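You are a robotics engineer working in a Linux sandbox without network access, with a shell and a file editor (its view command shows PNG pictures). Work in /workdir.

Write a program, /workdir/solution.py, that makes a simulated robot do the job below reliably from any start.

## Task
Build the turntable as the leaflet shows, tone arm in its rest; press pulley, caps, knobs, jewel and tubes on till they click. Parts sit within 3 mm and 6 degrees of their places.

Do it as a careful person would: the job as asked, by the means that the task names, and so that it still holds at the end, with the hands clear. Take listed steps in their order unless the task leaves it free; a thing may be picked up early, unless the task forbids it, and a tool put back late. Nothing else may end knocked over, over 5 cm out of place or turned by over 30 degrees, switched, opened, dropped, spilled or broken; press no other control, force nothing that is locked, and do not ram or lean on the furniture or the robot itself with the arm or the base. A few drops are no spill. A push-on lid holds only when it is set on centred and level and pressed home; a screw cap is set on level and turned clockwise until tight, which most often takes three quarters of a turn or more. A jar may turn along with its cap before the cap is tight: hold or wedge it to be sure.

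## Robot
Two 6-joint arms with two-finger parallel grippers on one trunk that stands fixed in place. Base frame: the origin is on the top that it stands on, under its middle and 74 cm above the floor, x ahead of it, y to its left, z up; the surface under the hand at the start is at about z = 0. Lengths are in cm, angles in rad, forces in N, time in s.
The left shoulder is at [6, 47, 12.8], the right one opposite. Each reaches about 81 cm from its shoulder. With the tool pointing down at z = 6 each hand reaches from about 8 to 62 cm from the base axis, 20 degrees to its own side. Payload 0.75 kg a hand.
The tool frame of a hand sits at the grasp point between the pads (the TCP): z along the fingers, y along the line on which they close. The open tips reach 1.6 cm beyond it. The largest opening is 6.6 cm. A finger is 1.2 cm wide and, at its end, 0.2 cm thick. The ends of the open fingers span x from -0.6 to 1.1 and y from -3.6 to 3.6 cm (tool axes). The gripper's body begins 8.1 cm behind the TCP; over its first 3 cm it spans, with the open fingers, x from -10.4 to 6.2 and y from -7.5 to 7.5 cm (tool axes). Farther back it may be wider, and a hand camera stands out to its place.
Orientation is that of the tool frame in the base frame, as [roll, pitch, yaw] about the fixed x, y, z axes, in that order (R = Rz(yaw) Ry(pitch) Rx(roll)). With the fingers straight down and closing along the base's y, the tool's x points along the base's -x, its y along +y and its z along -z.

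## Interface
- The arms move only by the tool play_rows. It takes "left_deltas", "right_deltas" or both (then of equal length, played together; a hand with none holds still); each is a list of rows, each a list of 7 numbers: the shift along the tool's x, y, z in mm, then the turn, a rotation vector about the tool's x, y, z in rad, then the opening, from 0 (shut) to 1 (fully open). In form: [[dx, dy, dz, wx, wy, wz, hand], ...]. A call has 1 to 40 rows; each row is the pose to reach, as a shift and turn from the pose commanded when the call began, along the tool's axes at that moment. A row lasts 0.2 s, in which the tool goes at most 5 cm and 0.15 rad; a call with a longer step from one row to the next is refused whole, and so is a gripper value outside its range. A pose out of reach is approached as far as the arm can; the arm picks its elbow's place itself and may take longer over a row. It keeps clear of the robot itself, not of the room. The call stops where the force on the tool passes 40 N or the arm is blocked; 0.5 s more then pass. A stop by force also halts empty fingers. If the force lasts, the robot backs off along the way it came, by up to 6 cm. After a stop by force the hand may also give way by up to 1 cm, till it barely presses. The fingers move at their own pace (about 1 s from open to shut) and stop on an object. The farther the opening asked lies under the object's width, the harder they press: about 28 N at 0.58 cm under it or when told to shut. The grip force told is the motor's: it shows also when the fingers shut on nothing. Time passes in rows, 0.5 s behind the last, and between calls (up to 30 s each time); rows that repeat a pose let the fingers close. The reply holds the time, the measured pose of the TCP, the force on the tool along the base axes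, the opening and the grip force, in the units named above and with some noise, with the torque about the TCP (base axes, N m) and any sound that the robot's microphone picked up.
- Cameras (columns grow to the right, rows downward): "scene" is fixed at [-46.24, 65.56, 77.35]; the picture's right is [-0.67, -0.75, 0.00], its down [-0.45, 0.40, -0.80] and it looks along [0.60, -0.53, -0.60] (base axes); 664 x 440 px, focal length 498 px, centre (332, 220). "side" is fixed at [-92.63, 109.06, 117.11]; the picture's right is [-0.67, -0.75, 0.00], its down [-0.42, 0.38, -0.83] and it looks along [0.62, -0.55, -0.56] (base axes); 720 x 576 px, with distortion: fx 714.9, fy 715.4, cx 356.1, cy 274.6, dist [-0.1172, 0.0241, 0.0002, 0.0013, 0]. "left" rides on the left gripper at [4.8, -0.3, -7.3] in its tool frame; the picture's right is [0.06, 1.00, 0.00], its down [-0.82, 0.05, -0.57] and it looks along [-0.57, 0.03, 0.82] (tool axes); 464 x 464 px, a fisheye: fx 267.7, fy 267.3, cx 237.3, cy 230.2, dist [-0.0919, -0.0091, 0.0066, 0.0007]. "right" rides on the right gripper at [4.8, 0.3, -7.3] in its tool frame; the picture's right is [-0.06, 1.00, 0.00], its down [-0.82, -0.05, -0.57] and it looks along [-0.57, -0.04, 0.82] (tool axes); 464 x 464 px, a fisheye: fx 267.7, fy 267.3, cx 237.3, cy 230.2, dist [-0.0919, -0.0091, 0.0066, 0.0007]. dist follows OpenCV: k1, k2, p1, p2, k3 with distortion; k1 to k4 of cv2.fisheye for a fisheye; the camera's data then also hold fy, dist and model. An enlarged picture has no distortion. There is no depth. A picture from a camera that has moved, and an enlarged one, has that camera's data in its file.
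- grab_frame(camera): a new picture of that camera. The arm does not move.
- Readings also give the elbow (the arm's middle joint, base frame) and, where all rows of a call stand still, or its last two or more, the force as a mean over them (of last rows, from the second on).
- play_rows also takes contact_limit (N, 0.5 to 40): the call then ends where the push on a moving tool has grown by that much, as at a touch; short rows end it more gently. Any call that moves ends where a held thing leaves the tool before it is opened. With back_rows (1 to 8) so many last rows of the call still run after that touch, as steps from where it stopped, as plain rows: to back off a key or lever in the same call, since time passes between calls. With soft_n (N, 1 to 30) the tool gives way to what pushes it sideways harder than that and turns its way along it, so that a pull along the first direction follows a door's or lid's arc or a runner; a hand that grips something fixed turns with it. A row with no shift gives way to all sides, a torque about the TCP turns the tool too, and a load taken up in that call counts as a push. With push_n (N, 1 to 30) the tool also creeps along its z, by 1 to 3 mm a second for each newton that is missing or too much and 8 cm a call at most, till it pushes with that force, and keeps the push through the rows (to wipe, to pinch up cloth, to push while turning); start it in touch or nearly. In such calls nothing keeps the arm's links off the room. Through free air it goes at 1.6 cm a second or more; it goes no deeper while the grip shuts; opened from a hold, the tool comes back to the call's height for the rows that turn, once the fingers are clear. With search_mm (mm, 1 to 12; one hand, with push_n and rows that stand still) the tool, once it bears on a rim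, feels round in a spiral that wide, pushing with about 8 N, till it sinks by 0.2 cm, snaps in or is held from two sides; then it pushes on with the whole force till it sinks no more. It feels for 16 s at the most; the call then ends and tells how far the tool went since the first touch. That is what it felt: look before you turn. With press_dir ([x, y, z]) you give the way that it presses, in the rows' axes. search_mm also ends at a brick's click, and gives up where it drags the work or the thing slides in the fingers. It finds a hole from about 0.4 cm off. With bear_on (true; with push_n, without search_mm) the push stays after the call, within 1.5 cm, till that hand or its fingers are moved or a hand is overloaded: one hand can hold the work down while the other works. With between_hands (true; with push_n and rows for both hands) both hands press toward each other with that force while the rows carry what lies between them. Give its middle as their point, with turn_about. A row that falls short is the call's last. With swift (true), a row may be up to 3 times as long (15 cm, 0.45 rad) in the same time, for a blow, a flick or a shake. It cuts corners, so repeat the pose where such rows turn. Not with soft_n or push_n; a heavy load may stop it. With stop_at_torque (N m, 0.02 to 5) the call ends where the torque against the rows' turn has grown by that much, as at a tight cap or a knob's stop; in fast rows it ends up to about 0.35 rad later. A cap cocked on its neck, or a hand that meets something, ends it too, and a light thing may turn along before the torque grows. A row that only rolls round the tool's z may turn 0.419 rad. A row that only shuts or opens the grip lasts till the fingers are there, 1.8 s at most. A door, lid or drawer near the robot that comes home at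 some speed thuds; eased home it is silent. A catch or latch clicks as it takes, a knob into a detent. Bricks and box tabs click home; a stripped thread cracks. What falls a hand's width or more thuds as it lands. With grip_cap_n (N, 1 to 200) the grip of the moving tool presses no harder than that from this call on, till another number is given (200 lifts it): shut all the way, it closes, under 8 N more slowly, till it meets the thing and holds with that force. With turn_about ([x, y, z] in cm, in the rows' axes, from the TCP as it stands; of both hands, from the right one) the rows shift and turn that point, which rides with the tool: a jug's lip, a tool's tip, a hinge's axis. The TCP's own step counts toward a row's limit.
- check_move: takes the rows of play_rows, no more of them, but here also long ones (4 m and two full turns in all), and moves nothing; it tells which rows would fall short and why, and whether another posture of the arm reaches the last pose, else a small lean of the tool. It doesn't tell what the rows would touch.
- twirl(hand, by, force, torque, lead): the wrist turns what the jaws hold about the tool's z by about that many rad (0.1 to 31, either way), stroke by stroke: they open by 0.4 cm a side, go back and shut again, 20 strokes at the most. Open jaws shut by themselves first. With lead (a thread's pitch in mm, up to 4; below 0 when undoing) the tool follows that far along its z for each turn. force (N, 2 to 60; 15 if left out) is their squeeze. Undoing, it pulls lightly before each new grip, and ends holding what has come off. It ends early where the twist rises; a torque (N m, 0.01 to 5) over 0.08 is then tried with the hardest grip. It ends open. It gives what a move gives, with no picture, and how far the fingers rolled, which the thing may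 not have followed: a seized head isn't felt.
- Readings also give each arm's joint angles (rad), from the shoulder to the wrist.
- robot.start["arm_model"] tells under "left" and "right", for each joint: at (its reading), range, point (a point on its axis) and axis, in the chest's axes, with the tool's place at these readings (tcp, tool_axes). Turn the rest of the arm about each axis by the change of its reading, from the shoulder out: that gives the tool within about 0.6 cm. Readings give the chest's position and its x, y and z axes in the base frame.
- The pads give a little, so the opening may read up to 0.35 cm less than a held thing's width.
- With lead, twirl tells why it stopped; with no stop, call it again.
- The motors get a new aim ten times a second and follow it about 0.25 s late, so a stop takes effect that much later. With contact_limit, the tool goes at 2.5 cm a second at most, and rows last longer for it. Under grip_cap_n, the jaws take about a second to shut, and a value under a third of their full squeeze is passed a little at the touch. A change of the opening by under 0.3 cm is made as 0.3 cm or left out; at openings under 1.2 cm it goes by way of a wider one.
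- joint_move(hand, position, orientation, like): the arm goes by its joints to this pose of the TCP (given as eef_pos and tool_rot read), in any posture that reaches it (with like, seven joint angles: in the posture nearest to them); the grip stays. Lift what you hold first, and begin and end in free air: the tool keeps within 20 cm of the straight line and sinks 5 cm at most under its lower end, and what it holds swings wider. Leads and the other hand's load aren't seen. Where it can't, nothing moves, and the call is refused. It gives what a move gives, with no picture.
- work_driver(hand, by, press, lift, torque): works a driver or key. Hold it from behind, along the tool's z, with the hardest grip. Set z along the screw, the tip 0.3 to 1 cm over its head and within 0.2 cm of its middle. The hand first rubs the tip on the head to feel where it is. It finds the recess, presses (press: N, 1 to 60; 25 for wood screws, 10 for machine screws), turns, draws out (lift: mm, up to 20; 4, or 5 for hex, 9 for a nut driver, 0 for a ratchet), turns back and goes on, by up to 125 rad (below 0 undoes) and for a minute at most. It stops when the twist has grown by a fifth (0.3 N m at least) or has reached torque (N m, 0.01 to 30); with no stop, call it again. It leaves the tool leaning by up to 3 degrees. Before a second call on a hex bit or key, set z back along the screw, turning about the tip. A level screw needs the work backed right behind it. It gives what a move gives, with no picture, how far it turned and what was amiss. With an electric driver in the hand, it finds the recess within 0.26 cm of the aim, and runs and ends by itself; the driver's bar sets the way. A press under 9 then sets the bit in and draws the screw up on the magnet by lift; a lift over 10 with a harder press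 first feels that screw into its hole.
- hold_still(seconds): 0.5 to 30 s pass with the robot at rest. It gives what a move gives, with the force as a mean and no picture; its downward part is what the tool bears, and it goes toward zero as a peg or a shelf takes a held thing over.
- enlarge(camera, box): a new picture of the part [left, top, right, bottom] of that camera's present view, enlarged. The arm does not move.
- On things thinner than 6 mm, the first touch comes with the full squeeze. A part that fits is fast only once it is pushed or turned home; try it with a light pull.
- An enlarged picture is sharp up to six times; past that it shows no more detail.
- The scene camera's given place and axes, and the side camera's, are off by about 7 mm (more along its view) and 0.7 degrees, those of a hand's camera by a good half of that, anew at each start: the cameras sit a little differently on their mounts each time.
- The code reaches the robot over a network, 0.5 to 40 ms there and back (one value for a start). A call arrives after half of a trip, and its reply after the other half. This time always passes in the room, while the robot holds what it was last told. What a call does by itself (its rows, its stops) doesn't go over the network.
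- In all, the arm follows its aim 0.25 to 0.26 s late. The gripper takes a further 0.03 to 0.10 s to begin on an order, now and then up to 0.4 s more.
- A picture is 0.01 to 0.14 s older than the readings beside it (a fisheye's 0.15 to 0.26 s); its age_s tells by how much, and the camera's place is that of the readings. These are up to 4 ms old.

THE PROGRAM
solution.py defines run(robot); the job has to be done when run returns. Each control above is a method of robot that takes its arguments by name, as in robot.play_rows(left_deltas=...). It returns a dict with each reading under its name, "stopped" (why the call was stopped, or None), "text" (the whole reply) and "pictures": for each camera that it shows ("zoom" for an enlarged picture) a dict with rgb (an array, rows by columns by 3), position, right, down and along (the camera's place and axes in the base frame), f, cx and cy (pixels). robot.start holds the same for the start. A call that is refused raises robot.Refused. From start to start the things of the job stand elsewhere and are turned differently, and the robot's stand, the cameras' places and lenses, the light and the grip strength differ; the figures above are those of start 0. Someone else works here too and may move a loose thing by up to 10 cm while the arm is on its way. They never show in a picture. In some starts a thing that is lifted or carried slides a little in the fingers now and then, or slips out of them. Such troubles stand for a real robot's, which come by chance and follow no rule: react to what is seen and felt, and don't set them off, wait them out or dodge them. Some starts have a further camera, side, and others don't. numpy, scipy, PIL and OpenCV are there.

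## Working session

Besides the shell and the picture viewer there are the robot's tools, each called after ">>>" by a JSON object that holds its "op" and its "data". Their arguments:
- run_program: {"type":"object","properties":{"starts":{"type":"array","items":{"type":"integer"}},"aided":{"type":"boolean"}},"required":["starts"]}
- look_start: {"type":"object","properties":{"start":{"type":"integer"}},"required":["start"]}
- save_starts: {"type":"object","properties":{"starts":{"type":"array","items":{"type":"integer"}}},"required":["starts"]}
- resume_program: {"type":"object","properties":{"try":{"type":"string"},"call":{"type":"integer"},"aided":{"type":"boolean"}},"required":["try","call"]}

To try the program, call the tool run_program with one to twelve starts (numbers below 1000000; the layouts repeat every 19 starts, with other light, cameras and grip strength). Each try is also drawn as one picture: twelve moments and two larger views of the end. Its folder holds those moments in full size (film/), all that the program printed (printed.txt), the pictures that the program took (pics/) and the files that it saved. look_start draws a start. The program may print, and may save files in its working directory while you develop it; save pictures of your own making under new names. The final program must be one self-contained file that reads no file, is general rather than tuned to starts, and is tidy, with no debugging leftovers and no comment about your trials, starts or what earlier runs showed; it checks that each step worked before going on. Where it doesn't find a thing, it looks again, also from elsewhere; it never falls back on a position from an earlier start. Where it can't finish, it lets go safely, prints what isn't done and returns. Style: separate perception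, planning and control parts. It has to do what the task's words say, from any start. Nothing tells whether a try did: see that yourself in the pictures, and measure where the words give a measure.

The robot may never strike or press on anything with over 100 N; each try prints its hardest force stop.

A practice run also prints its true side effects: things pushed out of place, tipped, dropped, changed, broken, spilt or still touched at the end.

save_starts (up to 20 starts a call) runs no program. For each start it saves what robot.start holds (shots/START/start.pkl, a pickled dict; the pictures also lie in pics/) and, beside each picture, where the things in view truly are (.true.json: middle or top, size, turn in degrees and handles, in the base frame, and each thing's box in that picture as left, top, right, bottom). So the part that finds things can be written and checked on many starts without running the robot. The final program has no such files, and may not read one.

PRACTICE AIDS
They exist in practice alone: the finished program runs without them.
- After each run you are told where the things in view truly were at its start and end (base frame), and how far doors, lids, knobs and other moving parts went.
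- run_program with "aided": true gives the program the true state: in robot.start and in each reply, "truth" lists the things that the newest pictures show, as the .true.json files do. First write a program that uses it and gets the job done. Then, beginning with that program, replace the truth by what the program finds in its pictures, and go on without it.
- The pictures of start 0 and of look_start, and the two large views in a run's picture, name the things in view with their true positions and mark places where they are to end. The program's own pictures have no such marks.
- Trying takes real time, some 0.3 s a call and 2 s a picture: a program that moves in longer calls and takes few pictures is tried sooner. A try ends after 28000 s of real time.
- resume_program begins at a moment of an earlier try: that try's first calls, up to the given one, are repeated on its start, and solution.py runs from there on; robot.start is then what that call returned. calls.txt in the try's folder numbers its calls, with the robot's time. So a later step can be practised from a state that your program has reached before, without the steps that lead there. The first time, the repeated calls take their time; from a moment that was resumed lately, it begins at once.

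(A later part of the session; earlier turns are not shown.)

```bash
cd /workdir && cat src/55_moves* src/60_control* 
```

```text
# =============================================================================
# Planning: how to hold a part, and by which moves to bring it to its seat
# =============================================================================

CLEARANCE = 1.1     # by which the fingers are opened wider than a part
AMPLE = 0.5         # clearance about the hand that leaves no worry
SLIGHT_TILTS = (0, 12, -12, 20, -20, 30, -30, 40, -40)
STEEP_TILTS = tuple(sign * tilt for tilt in (35, 45, 50, 58, 75, 90, 105, 125, 135, 145, 165, 180) for sign in (1, -1))


@dataclass(frozen=True)
class Grip:
    """A way of holding a part: the arm, the place on the part, and the hand's tilt from its axis (degrees)."""
    side: str
    hold: Hold
    tilt: int

    @property
    def opening(self):
        return min(self.hold.width + CLEARANCE, FULL_OPENING)

    def tool(self, kind):
        """The tool's pose in the part's frame."""
        hold, tilt = self.hold, math.radians(self.tilt)
        overhang = 0.3 * abs(math.cos(tilt)) + 0.5 * abs(math.sin(tilt))
        height = max(hold.height + 0.3, min(hold.height, 0.2) + overhang)
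        if abs(self.tilt) > 110:
            height = min(height, kind.height - 0.2 - overhang)
        tool = hand_down(UP * height, math.radians(hold.spin), tilt) @ pose(-PINCH)
        return tool if hold.frame is None else hold.frame @ tool


@dataclass(frozen=True)
class Poke(Grip):
    """The shut fingertips poised over a part's top, with their lower corner near its axis."""
    POISE = 0.7
    opening = 0.0

    def tool(self, kind):
        tip = np.array([TIP_X + np.clip(0.055 * self.tilt, -0.45, 0.45), 0.0, TIP_Z])
        return hand_down(UP * (kind.height + self.POISE), 0.0, math.radians(self.tilt)) @ pose(-tip)


@dataclass(order=True)
class Stance:
    """The tool's pose for a grip on a part that rests somewhere, and how awkward that is."""
    cost: float
    tool: np.ndarray = field(compare=False)
    gap: float = field(default=None, compare=False)      # measured only when needed; a small one adds to the cost
    confirmed: bool = field(default=False, compare=False)


class Station:
    """A pose in which a part rests, to be taken from or brought to. `rise` is the straight way above it."""

    def __init__(self, part, rise, obstacles):
        self.kind, self.pose, self.rise, self.obstacles = part.kind, part.pose, rise, obstacles
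        self._stances = {}

    def stances(self, grip):
        """The stances for a grip that have not been ruled out, the cheapest first."""
        if grip not in self._stances:
            self._stances[grip] = sorted(self.find_stances(grip))
        return self._stances[grip]

    def least_cost(self, grip):
        return min((stance.cost for stance in self.stances(grip)), default=math.inf)

    def stance(self, grip):
        """The best stance for this grip that has room, or None."""
        stances = self.stances(grip)
        while stances and stances[0].gap is None:
            first = stances.pop(0)
            first.gap = self.clearance(grip, first.tool)
            if first.gap > 0.2:
                first.cost += 1.5 * (1.0 - first.gap) ** 3
                bisect.insort(stances, first)
        return stances[0] if stances else None

    def confirm(self, grip, in_reach):
        """Strikes off the best stances for a grip till the robot allows one. Returns whether the first stands."""
        first = self.stance(grip)
        while (stance := self.stance(grip)) and not stance.confirmed:
            stance.confirmed = in_reach(grip.side, stance.tool, grip.opening)
            if not stance.confirmed:
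                self.stances(grip).pop(0)
        return first is not None and first.confirmed

    def find_stances(self, grip):
        count, held = self.kind.turns or 24, grip.tool(self.kind)
        for turn in np.arange(count) * 2 * math.pi / count:
            tool = self.pose @ pose(rotation=rot_z(turn)) @ held
            if abs(tool[2, 1]) < 0.28 and tool[2, 2] < -0.5 and within_limits(q := joints_for(grip.side, tool)):
                above = joints_for(grip.side, shifted(tool, UP * self.rise))
                if within_limits(above) and np.abs(q - above).max() < 1.0:
                    yield Stance(posture_cost(q) + 2 * math.acos(min(1.0, -tool[2, 2])) ** 2 + 10 * tool[2, 1] ** 2, tool)

    def clearance(self, grip, tool):
        """The least gap about the hand on its way down to this pose, up to 1 cm."""
        gap, hull = 1.0, bare_hull(grip.opening)
        for height in (0.0, 1.5, 3.5, 6.0, 9.0):
            if gap > 0.2:
                q = joints_for(grip.side, raised(grip.side, tool, tool[2, 3] + height))
                gap = self.obstacles[grip.side].gap(q, hull, gap)
        return gap


def posture_cost(q):
    """Small for joints that are well within their limits, an elbow that is bent and a hand that is not rolled far."""
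    margin = np.minimum(q - JOINT_LOW, JOINT_HIGH - q)
    return float(3 * (np.maximum(0.3 - margin, 0) ** 2).sum() + 6 * max(0.98 - q[2], 0.0) ** 2 + 0.02 * q[5] ** 2)


@dataclass
class Move:
    """One pick and place. `seat` is None if the part is only put down to be taken anew."""
    part: Part
    grip: Grip
    pick: np.ndarray      # the tool's poses
    place: np.ndarray
    seat: Seat
    cost: float           # of this move and those that must follow


Link = collections.namedtuple("Link", "cost grip start end")


class Planner:
    """Finds the cheapest chain of moves that brings a part to its seat, by way of free places if need be.

    `in_reach` tells whether the robot allows a tool pose; `failures` counts the vain attempts with each grip.
    """

    MOVE_COST = 1.0

    def __init__(self, world, part, in_reach, failures):
        self.world, self.part, self.kind = world, part, part.kind
        self.in_reach, self.failures = in_reach, failures
        self.obstacles = {side: Obstacles(side, world, part) for side in SIDES}
        self.start = Station(part, 1.5, self.obstacles)
        self.levels = (0.0, DECK_HEIGHT)
        self.upright = part.pose[2, 2] > 0.7
        tilts = SLIGHT_TILTS + (() if self.upright else STEEP_TILTS)
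        self.grips = [Grip(side, hold, tilt) for tilt in tilts for side in SIDES for hold in self.kind.holds
                      if not hold.endwise or -50 <= tilt <= -20]

    def room_to_take(self):
        """The best clearance with which the part can be taken, up to what is ample."""
        room = 0.0
        for grip in self.grips:
            if room < AMPLE and self.start.stance(grip) and self.start.confirm(grip, self.in_reach):
                room = max(room, min(self.start.stance(grip).gap, AMPLE))
        return room

    def best_poke(self):
        """The best way to press the part down from above, and the tool's pose poised for it; or None."""
        pokes = [Poke(side, None, tilt) for tilt in SLIGHT_TILTS + (4, -4, 8, -8) for side in SIDES]
        while pokes := [poke for poke in pokes if self.start.stance(poke)]:
            poke = min(pokes, key=lambda poke: self.start.stance(poke).cost + 0.25 * self.failures[poke])
            if self.start.confirm(poke, self.in_reach):
                return poke, self.start.stance(poke).tool
        return None

    def move_aside(self, now, seat):
        """A move that can be made in the world `now`, and leaves the part where it can be taken in this one."""
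        self.start = Station(self.part, 1.5, {side: Obstacles(side, now, self.part) for side in SIDES})
        self.levels = (0.0,)
        return self.first_move(seat, direct=False)

    def first_move(self, seat, direct=True):
        goal = Station(Part(self.kind, self.world.plinth @ seat.pose), seat.mouth - seat.height + 1.0, self.obstacles)
        while chain := self.cheapest_chain(self.start, goal, direct):
            if all(station.confirm(link.grip, self.in_reach) for link in chain for station in (link.start, link.end)):
                _, grip, start, end = chain[0]
                return Move(self.part, grip, start.stance(grip).tool, end.stance(grip).tool,
                            seat if end is goal else None, sum(link.cost for link in chain))
        return None

    def cheapest_chain(self, start, goal, direct):
        best, least, visited = None, 30.0, set()
        queue = [(0.0, start, [])]
        while queue:
            queue.sort(key=lambda entry: entry[0])
            spent, here, chain = queue.pop(0)
            if (direct or chain) and (last := self.link(here, goal, least - spent, fitting=True)):
                best, least = chain + [last], spent + last.cost
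            if least - spent > 2 * self.MOVE_COST + (0.0 if self.upright else 2.0):
                for stop in self.free_stations:
                    if stop not in visited and (step := self.link(here, stop, least - spent - self.MOVE_COST)):
                        visited.add(stop)
                        queue.append((spent + step.cost, stop, chain + [step]))
        return best

    def link(self, start, end, limit, fitting=False):
        """The cheapest single move between two stations that costs less than `limit`, or None."""
        best, hopes = None, []
        for grip in self.grips:
            cost = self.MOVE_COST + grip.hold.risk + 0.3 * self.failures[grip]
            if fitting and self.kind is TUBE and grip.tilt < 0:     # the camera would see the glass end on
                cost += 0.6
            if not (fitting and grip.hold.frame is not None) and cost + start.least_cost(grip) < limit:
                hopes.append((cost + start.least_cost(grip) + end.least_cost(grip), cost, grip))
        for hope, cost, grip in sorted(hopes, key=lambda entry: entry[0]):
            if hope < limit and start.stance(grip) and end.stance(grip):
                cost += start.stance(grip).cost + end.stance(grip).cost
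                if cost < limit:
                    limit, best = cost, Link(cost, grip, start, end)
        return best

    def free_stations(self):
        """Free places for the part, in each useful posture."""
        headings = [rot_z(k * math.pi / 3) for k in range(6)]
        rotations = headings if self.kind.turns else [UPRIGHT]
        if not self.upright:
            rotations = rotations + [heading @ LYING for heading in headings]
        return [Station(Part(self.kind, at), 1.5, self.obstacles)
                for at in free_poses(self.world, self.part, rotations, self.levels)]


def free_poses(world, part, rotations, levels):
    """For each rotation a few roomy poses of the part: handy for the one arm, for the other, or for both."""
    solids = world.things(part)[1:] + world.furniture() + BASE_PLATES
    grids = np.array([level_grid(((4.0, 60.0), (-56.0, 56.0)), 1.0, level) for level in levels])
    beyond_deck = world.beyond_deck(grids)
    room = np.where(grids[..., 2] > 1.0, 0.5 - beyond_deck, beyond_deck - 0.5)
    for solid, height in itertools.product(solids, (-0.1, 0.5, 2.0, 4.0)):
        room = np.minimum(room, solid.distance(grids + UP * height))
    away = np.array([np.linalg.norm((grids - SHOULDER[side])[..., :2], axis=-1) for side in SIDES])
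    cramped = np.maximum(18.0 - np.linalg.norm(grids[..., :2], axis=-1), 0.0)
    for rotation in rotations:
        footprint = np.zeros((25, 25), np.uint8)
        footprint[tuple(np.round((part.kind.points - part.kind.centre) @ rotation[:2].T).astype(int).T + 12)] = 1
        spare = np.array([cv2.erode(layer, footprint, borderValue=0.0) for layer in room])
        for awkward in (np.abs(away - 38).max(0), *np.abs(away - 38)):
            cost = np.where(spare > 1.8, 0.25 * np.maximum(awkward, 8) + 0.5 * cramped - np.minimum(spare, 6.0), np.inf)
            for _ in range(3):
                if np.isfinite(cost.min()):
                    place = grids[np.unravel_index(np.argmin(cost), cost.shape)]
                    cost[np.linalg.norm(grids - place, axis=-1) < 7] = np.inf
                    yield resting(part.kind, rotation, place)


def next_move(world, seat, in_reach, failures):
    """The next move towards filling a seat, or None. Parts that lie on the turntable, would be hemmed in later,
    or hem in the part that is due, are moved aside first."""
    def planner(part, at=world):
        return Planner(at, part, in_reach, failures)

    def first_aside(parts):
        for part in parts:
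            later, its_seat = world.when_due(part.kind, False)
            if part.kind is not seat.kind and (move := planner(part, later).move_aside(world, its_seat)):
                return move
        return None

    def best_move(parts):
        moves = filter(None, (planner(part).first_move(seat) for part in parts if part.kind is seat.kind))
        return min(moves, key=lambda move: move.cost, default=None)

    for part in world.loose:
        if part.level == 0.0 and not part.can_wait:
            room = planner(part, world.when_due(part.kind, True)[0]).room_to_take()
            part.can_wait = room >= AMPLE or (room > 0 and room + 0.2 > planner(part).room_to_take())
    urgent = [part for part in world.loose if not part.can_wait]
    beside = (part for part in world.loose for due in world.loose
              if due.kind is seat.kind and math.dist(part.centre, due.centre) < part.kind.extent + 7.0)
    return first_aside(urgent) or best_move(urgent) or best_move(world.loose) or first_aside(beside)


class Approach:
    """The straight way down of a held part to the pose `at`, turned as little as can be from how it is held now."""

    def __init__(self, at, load, tool):
        now, turns = (tool @ load.pose)[:3, :3], load.kind.turns
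        options = [at[:3, :3] @ rot_z(2 * math.pi * k / turns) for k in range(turns)]
        options = options or [turn_between(now[:, 2], at[:3, 2]) @ now]
        self.home = pose(at[:3, 3], max(options, key=lambda rotation: np.trace(rotation @ now.T)))
        self.held = load.pose

    def tool(self, height):
        """The tool's pose with the part so high above its home."""
        return shifted(self.home, UP * height) @ inverse(self.held)

    def foot(self, tool):
        return (tool @ self.held)[:3, 3]

    def height(self, tool):
        return self.foot(tool)[2] - self.home[2, 3]


# =============================================================================
# Control: driving one arm
# =============================================================================

# How far (degrees) a joint's aim must lead it to move it forward or backward, and the same per N m of load.
LEAD_FORWARD = np.radians([[0.28, 0.08, -0.15, 0.14, 0.2, 0.37], [0.0, -0.055, 0.0, -0.9, -1.0, 0.0]])
LEAD_BACKWARD = np.radians([[-0.28, -0.31, -1.13, -0.14, -0.08, -0.37], [0.0, -0.18, 0.0, -0.9, -1.0, 0.0]])
JOINT_TOLERANCE = np.radians([0.05, 0.05, 0.07, 0.1, 0.1, 0.25])
TRIM_LIMIT = np.radians([0.4, 0.7, 0.7, 1.2, 0.8, 1.0])


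class Trouble(Exception):
    """Something did not go as planned, and is worth another attempt."""


class Defeat(Exception):
    """The job cannot go on."""


def bridged(side, start, end):
    """Joint angles from `start` (left out) to `end` in steps that a row can make."""
    step = difference(tool_pose(side, end), tool_pose(side, start))
    if np.linalg.norm(step[:3]) < 4.7 and np.linalg.norm(step[3:]) < 0.14:
        return [end]
    return bridged(side, start, (start + end) / 2) + bridged(side, (start + end) / 2, end)


def unwound(rows):
    """The rows with turns that grow on past half a turn, rather than flip over there."""
    for before, row in zip(rows, rows[1:]):
        turn = np.array(row[3:6])
        row[3:6] = min(turn, turn - 2 * math.pi * unit(turn), key=lambda way: math.dist(way, before[3:6])).tolist()
    return rows


class Arm:
    """Drives an arm by its joints, making up for their friction and sag. Poses given and returned are true ones."""

    def __init__(self, robot, side, model):
        self.robot, self.side, self.model = robot, side, model
        self.aim = None
        self.aim_known = False
        self.jaws = 1.0
        self.load = None         # the part that the fingers should hold, with its pose in the tool's frame
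        self.load_width = 0.0
        self.clicked = False
        self.trim = np.zeros((2, 6))
        self.note(robot.start)

    def note(self, reply):
        self.read = joints_for(self.side, read_pose(reply, self.side))
        self.opening = reply[f"{self.side}_opening"]
        self.force = np.linalg.norm(reply[f"{self.side}_contact_force"])
        self.clicked |= any(sound in reply["text"].partition("heard:")[2] for sound in ("snap", "click"))

    @property
    def joints(self):
        return self.model.true_joints(self.read)

    @property
    def pose(self):
        return tool_pose(self.side, self.joints)

    @property
    def holds(self):
        return self.load is not None and abs(self.opening + 0.1 - self.load_width) < 0.35

    def lead(self, q, forward):
        load = gravity_load(self.side, q)
        return np.where(forward, LEAD_FORWARD[0] + LEAD_FORWARD[1] * load + self.trim[0],
                        LEAD_BACKWARD[0] + LEAD_BACKWARD[1] * load + self.trim[1])

    def send(self, control, **arguments):
        try:
            reply = control(**arguments)
        except self.robot.Refused as refusal:
            raise Trouble(f"the {self.side} arm refused a move ({refusal})") from refusal
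        self.note(reply)
        return reply

    def jump(self, q):
        """Goes to these joint readings in the robot's own way, which also makes the arm's aim known."""
        T = tool_pose(self.side, q)
        flip = -1.0 if self.side == "left" else 1.0
        like = [flip * q[0], q[1], 0.0, q[2], flip * q[3], q[4], flip * q[5]]
        self.send(self.robot.joint_move, hand=self.side, position=T[:3, 3].tolist(), like=np.array(like).tolist(),
                  orientation=Rotation.from_matrix(T[:3, :3]).as_euler("xyz").tolist())
        self.aim, self.aim_known = q.copy(), True

    def rows_to(self, aims, jaws):
        back = inverse(tool_pose(self.side, self.aim))
        steps = [back @ tool_pose(self.side, aim) for aim in aims]
        return [(10 * step[:3, 3]).tolist() + rotvec(step[:3, :3]).tolist() + [jaws] for step in steps]

    def play(self, aims):
        aims = [q for a, b in zip([self.aim, *aims], aims) for q in bridged(self.side, a, b)]
        for first in range(0, len(aims), 40):
            batch = aims[first:first + 40]
            reply = self.send(self.robot.play_rows, **{f"{self.side}_deltas": self.rows_to(batch, self.jaws)})
            self.aim = batch[-1]
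            if reply["stopped"]:
                self.aim, self.aim_known = self.read.copy(), False
            if self.load and not self.holds:
                raise Trouble(f"the {self.side} hand does not hold the part")
            if reply["stopped"]:
                raise Trouble(f"the {self.side} arm was stopped")

    def follow(self, path, rest=1, free=True):
        """Runs through true joint angles, a row each. In `free` air, what the joints miss trims their leads."""
        at, aim, aims = self.read, self.aim, []
        way = np.zeros(6, int)
        for q in map(self.model.read_joints, path):
            moves, forward = np.abs(q - at) > JOINT_TOLERANCE, q > at
            aim, at = np.where(moves, q + self.lead(q, forward), aim), np.where(moves, q, at)
            way = np.where(moves, np.where(forward, 1, -1), way)
            aims.append(aim)
        self.play(aims + [aim] * rest)
        if free and self.aim_known and self.read[2] > 0.75:
            miss = np.clip(at - self.read, -TRIM_LIMIT, TRIM_LIMIT)
            self.trim = np.clip(self.trim + 0.45 * miss * [way > 0, way < 0], -TRIM_LIMIT, TRIM_LIMIT)

    def reach(self, *poses, speed=2.0, **options):
        """Takes the tool through these poses in straight lines."""
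        poses = [self.pose, *poses]
        path = [self.joints] + [q for a, b in zip(poses, poses[1:]) for q in straight(self.side, a, b)]
        self.follow(paced(self.side, path, speed), **options)

    def settle(self, goal, aside, along):
        """Corrects the tool till it is near enough to the goal, sideways and in height."""
        for _ in range(4):
            miss = difference(goal, self.pose)
            if np.linalg.norm(miss[:2]) < aside and abs(miss[2]) < along and abs(miss[5]) < 0.012:
                break
            self.follow([joints_for(self.side, goal)])

    def press(self, tool, point, force, wiggle=0.0):
        """Pushes straight down at a point, with the tool drawn towards a pose. A side force may circle meanwhile."""
        q = self.model.read_joints(joints_for(self.side, tool))
        sinking = joints_for(self.side, shifted(tool, -0.5 * UP)) > joints_for(self.side, tool)
        pushes = [-force * UP]
        if wiggle:
            pushes += [rot_z(k * math.pi / 3) @ [wiggle, 0.0, -force] for k in range(7)] + pushes
        aims = [q + self.lead(q, sinking) + wind_up(self.side, self.joints, push, point) for push in pushes]
        self.play(self.ramp(aims[0]) + aims)

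    def relax(self):
        """Takes the load off the joints, leaving the tool where it is."""
        self.play(self.ramp(self.read + (self.lead(self.read, True) + self.lead(self.read, False)) / 2))

    def ramp(self, aim):
        return list(np.linspace(self.aim, aim, 2 + int(np.abs(aim - self.aim).max() / 0.03))[1:])

    def set_jaws(self, opening):
        self.jaws, self.load = opening / FULL_OPENING, None
        self.play([self.aim])

    def grasp(self, load, width):
        """Shuts the fingers and checks that they have met something of this width."""
        self.set_jaws(0.0)
        self.load, self.load_width = load, width
        self.play([self.aim])
```

```bash
cd /workdir && cat src/65_rig* src/70_scout* 
```

```text
class Rig:
    """Both arms with their cameras. One arm works at a time, while the other is parked."""

    def __init__(self, robot, world):
        self.robot, self.world = robot, world
        start = robot.start
        self.models = {side: ArmModel(side, inverse(read_pose(start, side)) @ camera_pose(start["pictures"][side]))
                       for side in SIDES}
        self.arms = {side: Arm(robot, side, self.models[side]) for side in SIDES}
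        self.working = None
        self.answers = {}      # what the robot has said about reaching poses

    def begin(self):
        for side in sorted(SIDES, key=lambda side: -abs(self.arms[side].pose[1, 3])):
            self.arms[side].jump(parking(side))

    def listen(self):
        for arm in self.arms.values():
            arm.clicked = False

    @property
    def clicked(self):
        """Whether there has been a click since the robot began to listen."""
        return any(arm.clicked for arm in self.arms.values())

    def obstacles(self, side, without=None):
        return Obstacles(side, self.world, without)

    def scenery(self, side, without=None):
        """The known solids that may stand in the way of this arm's camera."""
        return self.world.furniture() + BASE_PLATES + self.world.things(without) + other_arm(side)

    def use(self, side):
        """Parks any other arm that has been working, and returns this one."""
        if self.working not in (None, side):
            self.travel(self.working, parking(self.working))
        self.working = side
        return self.arms.get(side)

    def in_reach(self, side, tool, opening):
        """Whether the robot lets the tool go there; near its own body it is asked."""
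        arm, q, hull = self.arms[side], joints_for(side, tool), bare_hull(opening)
        if (q[2] < 2.72 and base_margin(side, apply(tool, hull.guarded)) > 2.5
                and nearest(MAST, apply(tool, hull.points), 2.0) >= 2.0):
            return True
        key = side, *np.round(q, 3), opening
        if key not in self.answers:
            self.use(None)
            descent = rising(side, tool, 16.0)[::-1]
            path = [*np.linspace(arm.joints, descent[0], 16)[1:], *descent[1:]]
            rows = unwound(arm.rows_to([arm.model.read_joints(q) for q in path], opening / FULL_OPENING))
            try:
                answer = self.robot.check_move(**{f"{side}_deltas": rows})["text"]
                self.answers[key] = "reaches the last pose" not in answer
            except self.robot.Refused:
                return base_margin(side, apply(tool, hull.guarded)) > 0.5
        return self.answers[key]

    def travel(self, side, goal):
        arm = self.use(side)
        if not arm.aim_known:
            arm.reach(raised(side, arm.pose, max(arm.pose[2, 3] + 3.0, 16.0)))
            arm.jump(arm.read)
        hull = Hull(max(arm.opening, arm.jaws * FULL_OPENING), arm.load.solids if arm.load else ())
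        path = route(self.obstacles(side), arm.joints, goal, hull)
        if path is None:
            raise Trouble(f"no clear way for the {side} arm")
        arm.follow(paced(side, path), rest=2)
        if np.linalg.norm(difference(arm.pose, tool_pose(side, goal))[:3]) > 0.8:
            arm.jump(arm.aim)
            arm.follow([goal], rest=2)

    def look(self, side):
        arm = self.arms[side]
        picture = Picture(self.robot.grab_frame(camera=side)["pictures"][side])
        return View(arm.model, arm.read, arm.opening, picture)

    def zoom(self, view, point, radius):
        """An enlarged picture of a ball about a point of the base frame. The arm must not have moved since the view."""
        local = apply(inverse(view.camera), point)
        size = view.picture.size[0]
        half = np.clip(1.1 * radius * view.picture.scale(local), size / 12, size / 2)
        middle = np.clip(view.picture.project(local), half, size - half)
        box = np.round([*(middle - half), *(middle + half)]).astype(int).tolist()
        return Picture(self.robot.enlarge(camera=view.side, box=box)["pictures"]["zoom"])


# =============================================================================
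# Control: looking round
# =============================================================================

SURE, LIKELY = 0.5, 0.37     # the scores from which a sighting is believed: at once, or if a second one agrees


def believable(fit):
    return fit.support > 0.4 and fit.count > 150


class Scout:
    """Moves the cameras about to find the plinth, calibrate the arms and find the parts."""

    def __init__(self, rig):
        self.rig, self.world = rig, rig.world
        self.calibration = Calibration(rig.models)
        self.last_view = {}
        self.hints = []      # doubtful sightings, each with the camera's place

    def look_from(self, side, q):
        """The view from these joint angles, or None if the arm does not get there."""
        self.rig.arms[side].jaws = 1.0
        try:
            self.rig.travel(side, q)
        except Trouble as trouble:
            print(f"A viewpoint is left out: {trouble}")
            return None
        view = self.last_view[side] = self.rig.look(side)
        return view

    def find_plinth(self):
        """Looks over the middle of the table till the plinth shows. Returns that view and the fit."""
        for (x, y), side in itertools.product(((27, 0), (24, 12), (24, -12), (38, 0), (30, 25), (30, -25)), SIDES):
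            options = viewpoints(self.rig.obstacles(side), self.rig.models[side].camera, np.array([x, y, DECK_HEIGHT]),
                                 (40.0,), (0.4, 0.6, 0.2, 0.8), (0,))
            if view := next(filter(None, (self.look_from(side, q) for q in options)), None):
                fit = discover_plinth(view, self.world.turntable())
                if believable(fit):
                    self.world.plinth = on_table(view.camera @ fit.pose)
                    return view, fit
        raise Defeat("the plinth is not to be found")

    def check_plinth(self, view, screens):
        """Notes where the plinth now stands, if this view from high above shows it."""
        solids = self.world.turntable()
        fit = max(sight_plinth(view, solids, self.world.plinth, 11.0, screens), discover_plinth(view, solids),
                  key=lambda fit: fit.support)
        if believable(fit):
            self.world.plinth = on_table(view.camera @ fit.pose)

    def calibrate(self):
        """Looks at the plinth in several postures of each arm, and maps the table from the same views."""
        view, fit = self.find_plinth()
        views = [view]
        self.learn(view, fit)
        for side in sorted(SIDES, key=lambda side: side != view.side):
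            good = 0
            for view in filter(None, (self.look_from(side, q) for q in self.postures_to_calibrate(side))):
                views.append(view)
                if not good:
                    self.calibration.add_fingers(side, sight_fingers(view, [view.picture]))
                fit = sight_plinth(view, PLINTH, self.world.plinth, 2.0 if good > 1 else 6.0)
                if believable(fit):
                    self.learn(view, fit)
                    good += 1
                if good == 5:
                    break
            if good < 3:
                raise Defeat(f"the {side} camera does not make out the plinth")
        map_table(self.world, views)
        return views

    def learn(self, view, fit):
        self.calibration.add_plinth(view.side, view.read, fit)
        self.world.plinth = self.calibration.solve(self.world.plinth)

    def postures_to_calibrate(self, side):
        """Joint angles that show the plinth, each as unlike those before as can be."""
        options = viewpoints(self.rig.obstacles(side), self.rig.models[side].camera, self.world.plinth[:3, 3],
                             (26.0, 36.0), (0.0, 0.2, 0.4, 0.6, 0.8), (0, 75, -75, 150, -150))
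        options = sorted(options, key=lambda q: abs(q[5]) + q[1])
        return [options[i] for i in spread_out([q * [2, 2, 2, 1, 2, 0.6] for q in options], 9)]

    def search(self, wanted, coverage, looks, views=None):
        """Looks over the table till no part of the wanted kinds is missing. Returns whether that came about.
        If earlier `views` are given, the table is mapped further, too."""
        rig = self.rig
        for _ in range(looks):
            choice = coverage.best_view(self.last_view, {side: rig.obstacles(side) for side in SIDES},
                                        {side: rig.scenery(side) for side in SIDES})
            if view := choice and self.look_from(*choice):
                unknown = self.examine(view, tumbled=views is None or len(coverage.tried) > 8)
                coverage.strike(view, self.in_view(view), unknown)
                if views is not None:
                    views.append(view)
                    map_table(self.world, views)
                self.follow_hints()
            if not set(wanted) & set(self.world.missing()):
                return True
        return False

    def survey(self):
        """Calibrates the arms and finds the parts of the kit."""
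        views = self.calibrate()
        self.search(KINDS, Coverage(self.world), 24, views)

    def find_again(self, kind, about):
        """Looks for a part that was last known near `about`: nearby first, then on the deck, then everywhere."""
        coverage = Coverage(self.world, about)
        over_deck = self.world.beyond_deck(about) < 0.0
        return (self.search([kind], coverage, 1 if over_deck else 2) or self.search_deck(kind, about, 0)
                or self.search([kind], coverage, 8) or self.search_deck(kind, about, 1)
                or self.search([kind], Coverage(self.world), 16) or self.search_deck(kind, about, 2))

    def views_of(self, point, distance, first=0):
        """Yields views of a point from above, each from another side than those before."""
        rig = self.rig
        options = [(side, q) for side in SIDES for q in viewpoints(
            rig.obstacles(side), rig.models[side].camera, point, (distance,), (0.0, 0.3, 0.6), (0, 90, -90))]
        options.sort(key=lambda option: posture_cost(option[1]) + (option[0] != rig.working))
        eyes = [(tool_pose(side, q) @ rig.models[side].camera)[:3, 3] for side, q in options]
        return filter(None, (self.look_from(*options[i]) for i in spread_out(eyes, 5)[first:]))

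    def close_looks(self, part):
        """Yields views of a part's place from three sides, each with an enlarged picture of it."""
        for view in itertools.islice(self.views_of(part.centre, 20.0), 3):
            yield view, self.rig.zoom(view, part.centre, part.kind.extent + 2.0)

    def follow_hints(self):
        """Looks closely wherever a missing part has been glimpsed."""
        for _, part in list(self.hints):
            if part.kind in self.world.missing() and self.world.has_room_for(part):
                for view, picture in itertools.islice(self.close_looks(part), 2):
                    closeup = Closeup(view, picture, self.in_view(view))
                    alike = [kind for kind in KINDS if abs(kind.extent - part.kind.extent) < 0.6]
                    if self.believe(view, closeup.recognise(alike, part.centre, 1.5, part.level, [part.kind])):
                        break
        self.hints = []

    def search_deck(self, kind, about, choice):
        """Goes over the deck and the platter piece by piece. Returns whether the part is found."""
        tiles = apply(self.world.plinth, self.world.tiles())
        while len(tiles):
            first = tiles[np.argmin(np.linalg.norm(tiles - about, axis=1))]
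            near = np.linalg.norm(tiles - first, axis=1) < 13.0
            group, tiles = tiles[near], tiles[~near]
            if view := next(self.views_of(group.mean(0), 30.0, choice), None):
                sightings = []
                for tile in group:
                    closeup = Closeup(view, self.rig.zoom(view, tile, 5.0 + kind.extent), self.in_view(view))
                    sightings += closeup.recognise([kind], tile, 5.0, tile[2], [kind])
                self.believe(view, sightings)
                self.follow_hints()
            if kind not in self.world.missing():
                return True
        return False

    def in_view(self, view, without=None):
        return self.rig.scenery(view.side, without) + arm_links(view.side, view.model.true_joints(view.read))[:2]

    def examine(self, view, tumbled):
        """Enlarges what the view shows besides the known things. Returns the spots that remain unknown."""
        for part in absent_parts(view, self.world, lambda part: self.in_view(view, part)):
            self.world.loose.remove(part)
        unknown = []
        while True:
            spots = [spot for spot in unexplained_spots(view, self.world, self.in_view(view))
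                     if all(np.linalg.norm(spot.point - other.point) > 1.0 for other in unknown)]
            worthwhile = [spot for spot in spots if unit(view.camera[:3, 3] - spot.point)[2] > 0.72]
            if not worthwhile or not self.world.missing():
                return unknown + spots
            spot = min(worthwhile, key=lambda spot: (not spot.whole, np.linalg.norm(spot.point - view.camera[:3, 3])))
            if not self.identify(view, spot, tumbled):
                unknown.append(spot)

    def identify(self, view, spot, tumbled):
        closeup = Closeup(view, self.rig.zoom(view, spot.point, spot.radius + 2.5), self.in_view(view))
        kinds = [kind for kind in KINDS if kind.extent < 2.2 * spot.radius + (1.0 if spot.whole else 2.5)]
        fallen = self.world.missing() if tumbled else []
        return self.believe(view, closeup.recognise(kinds, spot.point, min(spot.radius + 1.0, 5.0), 0.0, fallen))

    def believe(self, view, sightings):
        """Enters the best sighting if it is sure, or agrees with a hint from elsewhere; else it may become a hint.
        Returns whether that told anything new."""
        possible = [each for each in sightings if each.score > LIKELY and self.world.has_room_for(each.part)]
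        if not possible:
            return False
        best, eye = max(possible, key=lambda sighting: sighting.score), view.camera[:3, 3]
        if best.score > SURE or any(math.dist(eye, other) > 6.0 and best.part.matches(hint) for other, hint in self.hints):
            return self.world.take_note(best.part)
        self.hints.append((eye, best.part))
        return False
```

```bash
cd /workdir && cat src/80_fitter* src/90_run* src/39_parts*
```

```text
# =============================================================================
# Control: taking the parts and fitting them
# =============================================================================

RECOGNISED = 0.42        # the score from which a part is believed to be where it was expected
OUTLINED = 0.15          # the least that its edges bear it out, whatever it mirrors
HOME = 0.25              # a part that is nearer than this to its home is down
PUSHES = (6.0, 12.0, 17.0, 22.0, 26.0, 29.0, 32.0, 35.0, 38.0, 41.0)     # N; a push fit is tried with each in turn
FIRM = 32.0              # N, as measured; more than any push fit takes
AIM_OFFSETS = [(0, 0, 0)] * 3 + [(0.12, 0, 0), (-0.12, 0, 0), (0, 0.12, 0), (0, -0.12, 0)]


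class Fitter:
    """Brings the parts to their seats one at a time, and checks each step."""

    def __init__(self, rig, scout):
        self.rig, self.scout, self.world = rig, scout, rig.world
        self.move = None            # the move under way
        self.in_doubt = None        # a part that may no longer be where it was last known to be
        self.doubted = []           # parts that have not looked right from just above
        self.firm_presses = 0       # with which the part now due has been tried in vain
        self.poke_shift = {}        # by arm: where to press that part, from its middle

    def fit(self, seat):
        failures = collections.Counter()
        self.firm_presses, self.poke_shift = 0, {side: np.zeros(3) for side in SIDES}
        for _ in range(24):
            try:
                self.empty_hand()
                if seat in self.world.filled:
                    self.poke(seat, failures)
                else:
                    self.carry_out(self.choose(seat, failures))
                if self.world.is_done(seat) or self.firm_presses >= 8:
                    return
            except Trouble as trouble:
                print(f"{seat.kind.name}: {trouble}; trying again")
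                failures[self.move and self.move.grip] += 1
        raise Defeat(f"the {seat.kind.name} could not be fitted")

    def choose(self, seat, failures):
        """The next move towards filling a seat. Missing parts are looked for first."""
        if self.in_doubt is not None:
            self.scout.find_again(self.in_doubt.kind, self.in_doubt.centre)
            self.in_doubt = None
        if not any(part.kind is seat.kind for part in self.world.loose):
            self.scout.find_again(seat.kind, self.world.plinth[:3, 3])
        move = next_move(self.world, seat, self.rig.in_reach, failures)
        if move is None:
            missing = seat.kind in self.world.missing()
            raise Defeat(f"the {seat.kind.name} " + ("is not to be found" if missing else "cannot be reached"))
        return move

    def carry_out(self, move):
        self.move = move
        if self.pick(move):
            self.insert(move) if move.seat else self.put_down(move, move.place)
        self.move = None

    def empty_hand(self):
        """Leaves the hand empty and in free air, if a move has been broken off."""
        if self.move is None:
            return
        arm = self.rig.arms[self.move.grip.side]
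        if arm.holds:
            self.put_down(self.move, self.move.pick)
        else:
            if arm.load:
                self.in_doubt = Part(arm.load.kind, arm.pose @ arm.load.pose)
            arm.set_jaws(self.move.grip.opening)
            arm.reach(raised(arm.side, arm.pose, arm.pose[2, 3] + 4.0), free=False)
        self.move = None

    def pick(self, move):
        """Looks at the part from just above, and takes it if it lies as was planned for."""
        part, side, kind = move.part, move.grip.side, move.part.kind
        arm = self.rig.use(side)
        arm.jaws = move.grip.opening / FULL_OPENING
        rise = apply(part.pose, kind.points)[:, 2].max() - apply(move.pick, PINCH)[2] + 2.2
        self.rig.travel(side, joints_for(side, raised(side, move.pick, move.pick[2, 3] + rise)))
        view = self.rig.look(side)
        closeup = Closeup(view, view.picture, self.scout.in_view(view, part))
        sighting = closeup.refine(closeup.try_out(kind, part.pose[:3, :3], part.centre, part.level, 1.5)[1])
        self.world.loose.remove(part)
        self.in_doubt = part
        found_again = sighting.edges > OUTLINED and any(map(part.matches, self.doubted))
        if sighting.score < RECOGNISED and not found_again:
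            self.doubted.append(part)
            return False
        held = inverse(move.pick) @ part.pose
        goal = sighting.part.pose @ inverse(held)
        gap = self.rig.obstacles(side).gap(joints_for(side, goal), bare_hull(arm.opening))
        if np.linalg.norm(sighting.part.centre - part.centre) > 1.0 or gap < 0.1:
            self.world.loose.append(sighting.part)
            self.in_doubt = None
            return False
        move.pick = goal
        arm.reach(*[raised(side, goal, goal[2, 3] + height) for height in (rise - 1.0, 1.0, 0.0)], speed=1.5)
        arm.settle(goal, 0.12, 0.1)
        if arm.pose[2, 3] > goal[2, 3] + 0.4:
            raise Trouble("the fingers came down on something")
        actual = inverse(arm.pose) @ sighting.part.pose
        arm.grasp(Part(kind, shifted(actual, (held - actual)[:3, 3] * [0, 1, 0])), move.grip.hold.width)
        self.in_doubt = None
        return True

    def look_at_load(self, arm):
        """Learns how the part sits in the fingers. Returns the view."""
        view = self.rig.look(arm.side)
        held, fit = sight_held(view, arm.load)
        if fit.support > 0.25:
            arm.load.pose = held
        return view

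    def put_down(self, move, tool):
        """Sets the held part down where it would rest with the tool at this pose."""
        arm, kind = self.rig.arms[move.grip.side], move.part.kind
        level = Part(kind, tool @ inverse(move.grip.tool(kind))).level
        self.rig.travel(arm.side, joints_for(arm.side, shifted(tool, 1.5 * UP)))
        self.look_at_load(arm)
        part = Part(kind, settled(kind, tool @ arm.load.pose))
        part.pose = resting(kind, part.pose[:3, :3], np.array([*part.centre[:2], level]))
        way = Approach(part.pose, arm.load, arm.pose)
        arm.reach(way.tool(0.5), speed=0.8)
        for depth in (0.0, 0.15):
            if way.height(arm.pose) > 0.03:
                arm.reach(way.tool(-depth), speed=0.4, free=False)
        self.world.loose.append(Part(kind, way.home))
        self.let_go(arm)

    def let_go(self, arm):
        """Opens the fingers and draws them up clear of the part."""
        top = apply(arm.pose @ arm.load.pose, arm.load.kind.points)[:, 2].max()
        arm.set_jaws(min(arm.load_width + 0.8, FULL_OPENING))
        arm.reach(raised(arm.side, arm.pose, arm.pose[2, 3] + top - apply(arm.pose, PINCH)[2] + 2.5), free=False)

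    def insert(self, move):
        arm, seat = self.rig.arms[move.grip.side], move.seat
        depth = seat.mouth - seat.height
        hover = raised(arm.side, move.place, move.place[2, 3] + depth + 1.2)
        self.rig.travel(arm.side, joints_for(arm.side, hover))
        self.rig.listen()
        self.firm_presses = 0
        for offset in AIM_OFFSETS:
            plinth = self.sight_plinth_at(self.look_at_load(arm), seat)
            way = Approach(shifted(plinth @ seat.pose, offset), arm.load, arm.pose)
            arm.reach(way.tool(depth + 0.4), speed=0.8)
            arm.settle(way.tool(depth + 0.4), 0.06, 0.2)
            if self.slide_down(arm, way, depth, HOME + 0.2 * seat.clicks):
                break
            arm.relax()
            arm.reach(raised(arm.side, arm.pose, hover[2, 3]), hover, speed=1.0, free=False)
        else:
            raise Trouble("it does not go onto its seat")
        pushes = PUSHES[1:5] if seat.kind is TUBE else PUSHES[:3] if seat.clicks else (4.0,)
        self.press_home(arm, way.tool(0.0), way.held[:3, 3], pushes)
        self.world.filled.append(seat)
        self.let_go(arm)
        self.check_fitted(seat, self.rig.look(arm.side))

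    def sight_plinth_at(self, view, seat):
        """The plinth's pose as it shows about a seat."""
        arm = self.rig.arms[view.side]
        screens = [view.hand, (arm.load.solids if arm.load else [], inverse(arm.model.camera))]
        plinth, fit = sight_seat(view, self.world.turntable(), self.world.plinth, seat, screens)
        if fit.support < 0.3 or np.linalg.norm((plinth @ seat.pose - self.world.plinth @ seat.pose)[:2, 3]) > 1.3:
            arm.reach(raised(arm.side, arm.pose, 26.0))
            self.scout.check_plinth(self.rig.look(arm.side), screens)
            raise Trouble("the plinth is not where it was")
        return plinth

    def slide_down(self, arm, way, depth, near):
        """Lowers the part step by step, and jiggles it if it sticks once it has begun to enter.
        Returns whether it came `near` its home."""
        stuck = 0
        while (height := way.height(arm.pose)) > near:
            entered, on_chamfer = height < depth - 0.35, height < depth - 0.15
            if stuck > (3 if entered else 2 if on_chamfer else 1):
                return False
            if stuck:
                arm.press(way.tool(height - 0.1), way.foot(arm.pose), 2.0 + 2.0 * stuck, wiggle=1.5 * on_chamfer)
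            else:
                step = min(height, 1.2 if entered else height - depth + 0.55)
                arm.reach(way.tool(height - step), speed=0.8 if entered else 0.25, free=False)
            if np.linalg.norm((way.foot(arm.pose) - way.home[:3, 3])[:2]) > 0.6:
                return False
            gained = height - way.height(arm.pose)
            stuck = 0 if gained > (0.25 if stuck else step - 0.25) else stuck + 1
        return True

    def press_home(self, arm, tool, point, pushes):
        """Pushes down at a point of the tool's frame, harder and harder till there is a click, the tool sinks
        past where it should end, or the push is firm. Returns whether it came to a firm push, and the point's drift."""
        try:
            for push in pushes:
                sunk = tool[2, 3] - arm.pose[2, 3]
                if self.rig.clicked or sunk > 0.6 or (push > 20.0 and arm.force > FIRM):
                    break
                arm.press(shifted(tool, -sunk * UP), apply(arm.pose, point), push)
        except Trouble:
            if arm.aim_known:
                raise
            return True, np.zeros(3)
        firm, drift = arm.force > FIRM, (apply(arm.pose, point) - apply(tool, point)) * [1, 1, 0]
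        arm.relax()
        return firm, drift

    def poke(self, seat, failures):
        """Presses a fitted part home with the shut fingertips. As a push off its middle cocks it, the next one
        is aimed against the way in which this one drifts."""
        part = Part(seat.kind, self.world.plinth @ seat.pose)
        choice = Planner(self.world, part, self.rig.in_reach, failures).best_poke()
        if choice is None:
            raise Defeat(f"the {seat.kind.name} cannot be pressed on")
        poke, poised = choice
        failures[poke] += 1
        arm = self.rig.use(poke.side)
        arm.jaws = 0.0
        self.rig.travel(arm.side, joints_for(arm.side, raised(arm.side, poised, poised[2, 3] + 1.0)))
        plinth = self.sight_plinth_at(self.rig.look(arm.side), seat)
        poised = shifted(plinth @ inverse(self.world.plinth) @ poised, self.poke_shift[arm.side])
        arm.reach(poised, speed=0.6)
        arm.settle(poised, 0.06, 0.15)
        touching = shifted(poised, -poke.POISE * UP)
        arm.reach(touching, speed=0.3, free=False)
        firm, drift = self.press_home(arm, touching, np.array([TIP_X, 0.0, TIP_Z]), PUSHES)
        self.poke_shift[arm.side] = np.clip(self.poke_shift[arm.side] - 0.1 * unit(drift), -0.25, 0.25)
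        arm.reach(raised(arm.side, arm.pose, poised[2, 3] + 2.0), speed=1.0, free=False)
        self.check_fitted(seat)
        self.firm_presses += firm

    def check_fitted(self, seat, view=None):
        """Makes sure that a part is home: by its click, or else by sight, in case of doubt from several sides.
        If it is not, it counts as loose again."""
        if seat.clicks and self.rig.clicked:
            self.world.clicked.append(seat)
            return
        home, found = Part(seat.kind, self.world.plinth @ seat.pose), None
        for view, picture in itertools.chain([(view, view.picture)] if view else [], self.scout.close_looks(home)):
            step = sight_fitted(view, picture, self.world, seat)
            if step is not None and step[2] < 0.55 and np.linalg.norm(step[3:]) < min(0.1, 0.6 / seat.kind.extent):
                return
            found = found if step is None else step
        self.world.vacate(seat)
        if found is None:
            self.in_doubt = home
        else:
            self.world.loose.append(Part(seat.kind, nudged(home.pose, found)))
        raise Trouble("it is not in its place")

    def stand_down(self):
        """Sets down whatever is still held, and parks the working arm."""
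        for _ in range(3):
            try:
                self.empty_hand()
                return self.rig.use(None)
            except Trouble as trouble:
                print(f"While clearing the hands: {trouble}")


def run(robot):
    world = World()
    rig = Rig(robot, world)
    scout = Scout(rig)
    fitter = Fitter(rig, scout)
    try:
        rig.begin()
        scout.survey()
        for seat in STEPS:
            fitter.fit(seat)
    except (Trouble, Defeat) as trouble:
        print(f"Stopped: {trouble}.")
    fitter.stand_down()
    undone = [seat.kind.name + " (on, but not heard to click)" * (seat in world.filled)
              for seat in STEPS if not world.is_done(seat)]
    print("Not done: " + ", ".join(undone) if undone else "The turntable is built.")
# =============================================================================
# Perception: telling the parts apart
# =============================================================================

UPRIGHT, LYING, UPSIDE_DOWN = np.eye(3), rot_y(math.pi / 2), rot_y(math.pi)


def resting(kind, rotation, place):
    """The pose of a part so turned that rests on the level of `place`, with its middle above that point."""
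    offset = rotation @ kind.centre
    return pose(place - [offset[0], offset[1], (kind.points @ rotation[2]).min()], rotation)


def settled(kind, T):
    """A sighted pose, levelled to the nearest way in which the part can rest."""
    axis = T[:3, 2]
    if abs(axis[2]) > 0.7:
        rotation = turn_between(axis, UP * np.sign(axis[2])) @ T[:3, :3]
    else:
        rotation = rot_z(math.atan2(axis[1], axis[0])) @ LYING
        if kind.turns:
            rotation = rotation @ rot_z(math.pi / 2 * round(yaw_of(rotation.T @ T[:3, :3]) / (math.pi / 2)))
    return pose(apply(T, kind.centre) - rotation @ kind.centre, rotation)


def postures(kind, tumbled):
    """The ways a part may lie: as it comes in the kit, or also as it may after a fall."""
    count = max(24, 12 * round(kind.extent / 1.7)) if kind.turns else 24
    headings = [rot_z(2 * math.pi * k / count) for k in range(count)]
    standing = headings[:count // kind.turns if kind.turns else 1]
    lying = [heading @ LYING @ rot_z(turn) for heading in headings for turn in [0.0, math.pi / max(kind.turns, 1)][:1 + bool(kind.turns)]]
    if not tumbled:
        return lying if kind is TUBE else standing
    return standing + [heading @ UPSIDE_DOWN for heading in standing] + ([] if kind is PLATTER else lying)


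@dataclass
class Sighting:
    part: Part
    edges: float       # how well the outline, the colours and the bare ground about it bear it out, each 0 to 1
    colours: float
    ground: float

    @property
    def score(self):
        return self.edges ** 0.5 * self.colours ** 0.3 * self.ground ** 0.2


class Closeup:
    """An enlarged part of a view, in which parts are looked for. `others` are solids that may hide them."""

    def __init__(self, view, picture, others):
        self.view, self.picture, self.screens = view, picture, view.screens(others)
        self.camera = view.camera
        self.hues = view.hues(picture)
        self._suits = {}
        far = apply(self.camera, 90.0 * picture.grid(4))
        taken = hidden_by([solid for solid in others if solid.slim], self.camera[:3, 3], far.reshape(-1, 3))
        self.free = 1 - cv2.resize(taken.reshape(far.shape[:2]).astype(np.float32), tuple(picture.size))

    def suits(self, paint):
        """How well each pixel that shows no other part suits a paint, 0 to 1."""
        if paint not in self._suits:
            middle, spread = PAINTS[paint]
            away = (((self.hues - np.float32(middle)) / np.float32(spread)) ** 2).sum(2)
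            self._suits[paint] = self.free / (1 + (away / 6) ** 2)
        return self._suits[paint]

    def marks(self, kind, T):
        """The part's painted points that show when it is at T in the camera's frame, with their paints."""
        shown = ~hidden_by(kind.solids, inverse(T)[:3, 3], kind.painted)
        shown &= showing(self.picture, T, kind.painted, self.screens)
        return [(kind.painted[i], kind.paints[i]) for i in np.flatnonzero(shown)]

    def lay(self, kind, rotation, through, level):
        """The pose of a part resting on `level` whose middle shows in line with the point `through`."""
        eye = self.camera[:3, 3]
        height = apply(resting(kind, rotation, UP * level), kind.centre)[2]
        place = plane_hits(eye, unit(through - eye), height)
        return resting(kind, rotation, np.array([place[0], place[1], level]))

    def try_out(self, kind, rotation, through, level, reach):
        """Slides one posture over the picture within `reach` cm. Returns the score and where it suits best."""
        T = inverse(self.camera) @ self.lay(kind, rotation, through, level)
        marks = [(point, self.suits(paint)) for point, paint in self.marks(kind, T)]
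        score, T = sweep(self.picture, kind.solids, T, reach * self.picture.scale(T[:3, 3]), self.screens, 3, marks)
        return score, Part(kind, self.lay(kind, rotation, apply(self.camera @ T, kind.centre), level))

    def refine(self, part):
        """Fits a resting part closely and judges the fit. On the turntable it may be propped on something."""
        kind, back = part.kind, inverse(self.camera)
        rise, slant = (0.25, 6.0) if part.level else (0.15, 0.7)
        prior = in_axes(back[:3, :3], firmness((0.6, 0.6, rise), (slant, slant, 8.0)))
        fit = fit_edges([self.picture], kind.solids, back @ part.pose, prior, self.screens, (12, 8, 5, 3, 2))
        whole = len(edges_in(self.picture, kind.solids, fit.pose)[0])
        in_picture = self.picture.shows(apply(fit.pose, kind.points)).mean() * fit.count / max(whole, 1)
        marks = self.marks(kind, fit.pose)
        colours = np.mean([self.value(self.suits(paint), apply(fit.pose, point)) for point, paint in marks] or [0.5])
        return Sighting(Part(kind, settled(kind, self.camera @ fit.pose)), fit.support * min(1.0, in_picture / 0.6),
                        float(colours), self.ground_about(kind, fit.pose, part.level))

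    def value(self, image, point):
        u, v = np.round(self.picture.project(point)).astype(int)
        return image[v, u]

    def ground_about(self, kind, T, level):
        """The share of bare ground in a ring round the part's outline."""
        outline = np.zeros(self.hues.shape[:2], np.uint8)
        for solid in kind.solids:
            corners = self.picture.project(apply(T, solid.surface(0.4)))
            cv2.fillConvexPoly(outline, cv2.convexHull(corners.clip(-2000, 2000).astype(np.int32)), 1)
        away = cv2.distanceTransform(1 - outline, cv2.DIST_L2, 3) / self.picture.scale(T[:3, 3])
        ring = np.argwhere((away > 0.2) & (away < 0.45))[::7]
        points = plane_hits(self.camera[:3, 3], self.picture.rays(ring[:, ::-1]) @ self.camera[:3, :3].T, level + 0.1)
        v, u = ring[showing(self.picture, inverse(self.camera), points, self.screens)].T
        ground = self.suits("black") if level > DECK_HEIGHT + 3.5 else np.maximum(self.suits("table"), self.suits("wood"))
        return float(ground[v, u].mean()) if len(v) else 0.3

    def recognise(self, kinds, through, reach, level, fallen):
        """Sightings of parts of these kinds about the point `through`. The `fallen` kinds may lie in any posture."""
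        sightings = []
        for tumbled in (False, True):
            group = [kind for kind in kinds if (kind in fallen) == tumbled]
            tries = [self.try_out(kind, rotation, through, level, reach)
                     for kind in group for rotation in postures(kind, tumbled)]
            chosen, each = [], 7 if len(group) == 1 else 3
            for _, part in sorted(tries, key=lambda entry: -entry[0]):
                if len(chosen) < 7 and sum(other.kind is part.kind for other in chosen) < each:
                    chosen.append(part)
            sightings += map(self.refine, chosen)
        return sightings


@dataclass
class Spot:
    """Something in a view that is not bare table and not a known thing."""
    point: np.ndarray
    radius: float
    whole: bool        # it lies free of the picture's rim and of the known things


def unexplained_spots(view, world, others):
    """`others` are the solids that are known to stand about."""
    hits = view.table_hits(height=1.0)
    eye = view.camera[:3, 3]
    searched = view.clear & inside(hits, world.table, 2.5) & ~view.covered(others, 4)
    searched &= unit(eye - hits)[..., 2] > 0.55
    odd = cv2.morphologyEx((view.odd & searched).astype(np.uint8), cv2.MORPH_OPEN, disc(1))
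    count, labels = cv2.connectedComponents(cv2.morphologyEx(odd, cv2.MORPH_CLOSE, disc(3)))
    rim, spots = widened(~searched, 2), []
    for label in range(1, count):
        patch = labels == label
        rays = unit(hits[patch] - eye)
        middle = plane_hits(eye, unit(rays.mean(0)), 1.0)
        distance = np.linalg.norm(middle - eye)
        radius = np.linalg.norm(rays - unit(middle - eye), axis=1).max() * distance
        inner = cv2.distanceTransform((patch & ~rim).astype(np.uint8), cv2.DIST_L2, 3) * distance / view.picture.focal[0]
        if inner.max() > 0.45 and radius < 13:
            spots.append(Spot(middle, radius, not (patch & rim).any()))
    return spots


def absent_parts(view, world, scenery):
    """The loose parts in whose places the view shows bare table. `scenery(part)` gives all the other solids."""
    absent, eye = [], view.camera[:3, 3]
    for part in world.loose:
        points = apply(part.pose, part.kind.points[::3])[None]
        if (part.level == 0.0 and unit(eye - part.centre)[2] > 0.7 and view.sample(view.clear, points).min() > 0.9
                and view.sample(view.odd, points).mean() < 0.1 and not hidden_by(scenery(part), eye, points[0]).any()):
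            absent.append(part)
    return absent


def sight_held(view, load):
    """Fits a held part, which may have slid down or swung in the fingers. Returns its pose in the tool, and the fit."""
    to_camera = inverse(view.model.camera)
    prior = in_axes(to_camera[:3, :3], firmness((0.2, 0.08, 0.12), (1.0, 2.5, 1.0)))
    down = view.model.camera[:3, :3] @ view.camera[2, :3] * -1.0
    options = []
    for slide, swing in itertools.product((0.0, 0.35, 0.7), (0.0, 0.2, -0.2)):
        start = to_camera @ pose(PINCH + slide * down, rot_y(swing)) @ pose(-PINCH) @ load.pose
        fit = fit_edges([view.picture], load.kind.solids, start, prior, [view.hand], (8, 6, 4, 3, 2, 2))
        unlikely = 0.06 * bool(slide or swing) + 0.8 * np.linalg.norm((fit.pose - start)[:3, 3])
        options.append((fit.support - unlikely, fit))
    best = max(options, key=lambda option: option[0])[1]
    return view.model.camera @ best.pose, best


def showing_through(picture, solids, T, screens, cover):
    """How clearly those edges of `solids` at T show that the screen `cover` ought to hide, 0 to 1."""
    points, tangents = edges_in(picture, solids, T, screens, pitch=2.0, most=5000)
    covered = ~showing(picture, T, points, [cover])
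    if covered.sum() < 4:
        return 0.0
    offsets, clarity = picture.find_edges(*picture.trace(apply(T, points[covered]), tangents[covered] @ T[:3, :3].T), 2)
    return float(np.mean(clarity * np.exp(-(offsets / 1.2) ** 2)))


def sight_fitted(view, picture, world, seat):
    """Looks for a part on its seat. Returns its step from home in the base frame, or None if it is not there."""
    back = inverse(view.camera)
    others = PLINTH + [solid for other in world.filled if other is not seat for solid in other.solids]
    plinth = sight_seat(view, others, world.plinth, seat, [view.hand])[0]
    home, screens = plinth @ seat.pose, view.screens(moved(others, plinth))
    beneath = [solid for solid in others if solid.slim and math.dist(solid.centre[:2], seat.place) < 4.0]
    prior = in_axes(back[:3, :3], firmness((0.04, 0.04, 0.5), (2.0, 2.0, 3.0)))
    best, least = None, 0.17
    for height in np.arange(0.0, seat.mouth - seat.height + 0.4, 0.8):
        fit = fit_edges([picture], seat.kind.solids, back @ shifted(home, UP * height), prior, screens, (12, 8, 6, 4, 3, 2))
        score = fit.support - showing_through(picture, beneath, back @ plinth, screens, (seat.kind.solids, fit.pose))
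        if score > least and fit.count > 15:
            best, least = difference(view.camera @ fit.pose, home), max(score + 0.1, 0.35)
    return best
```

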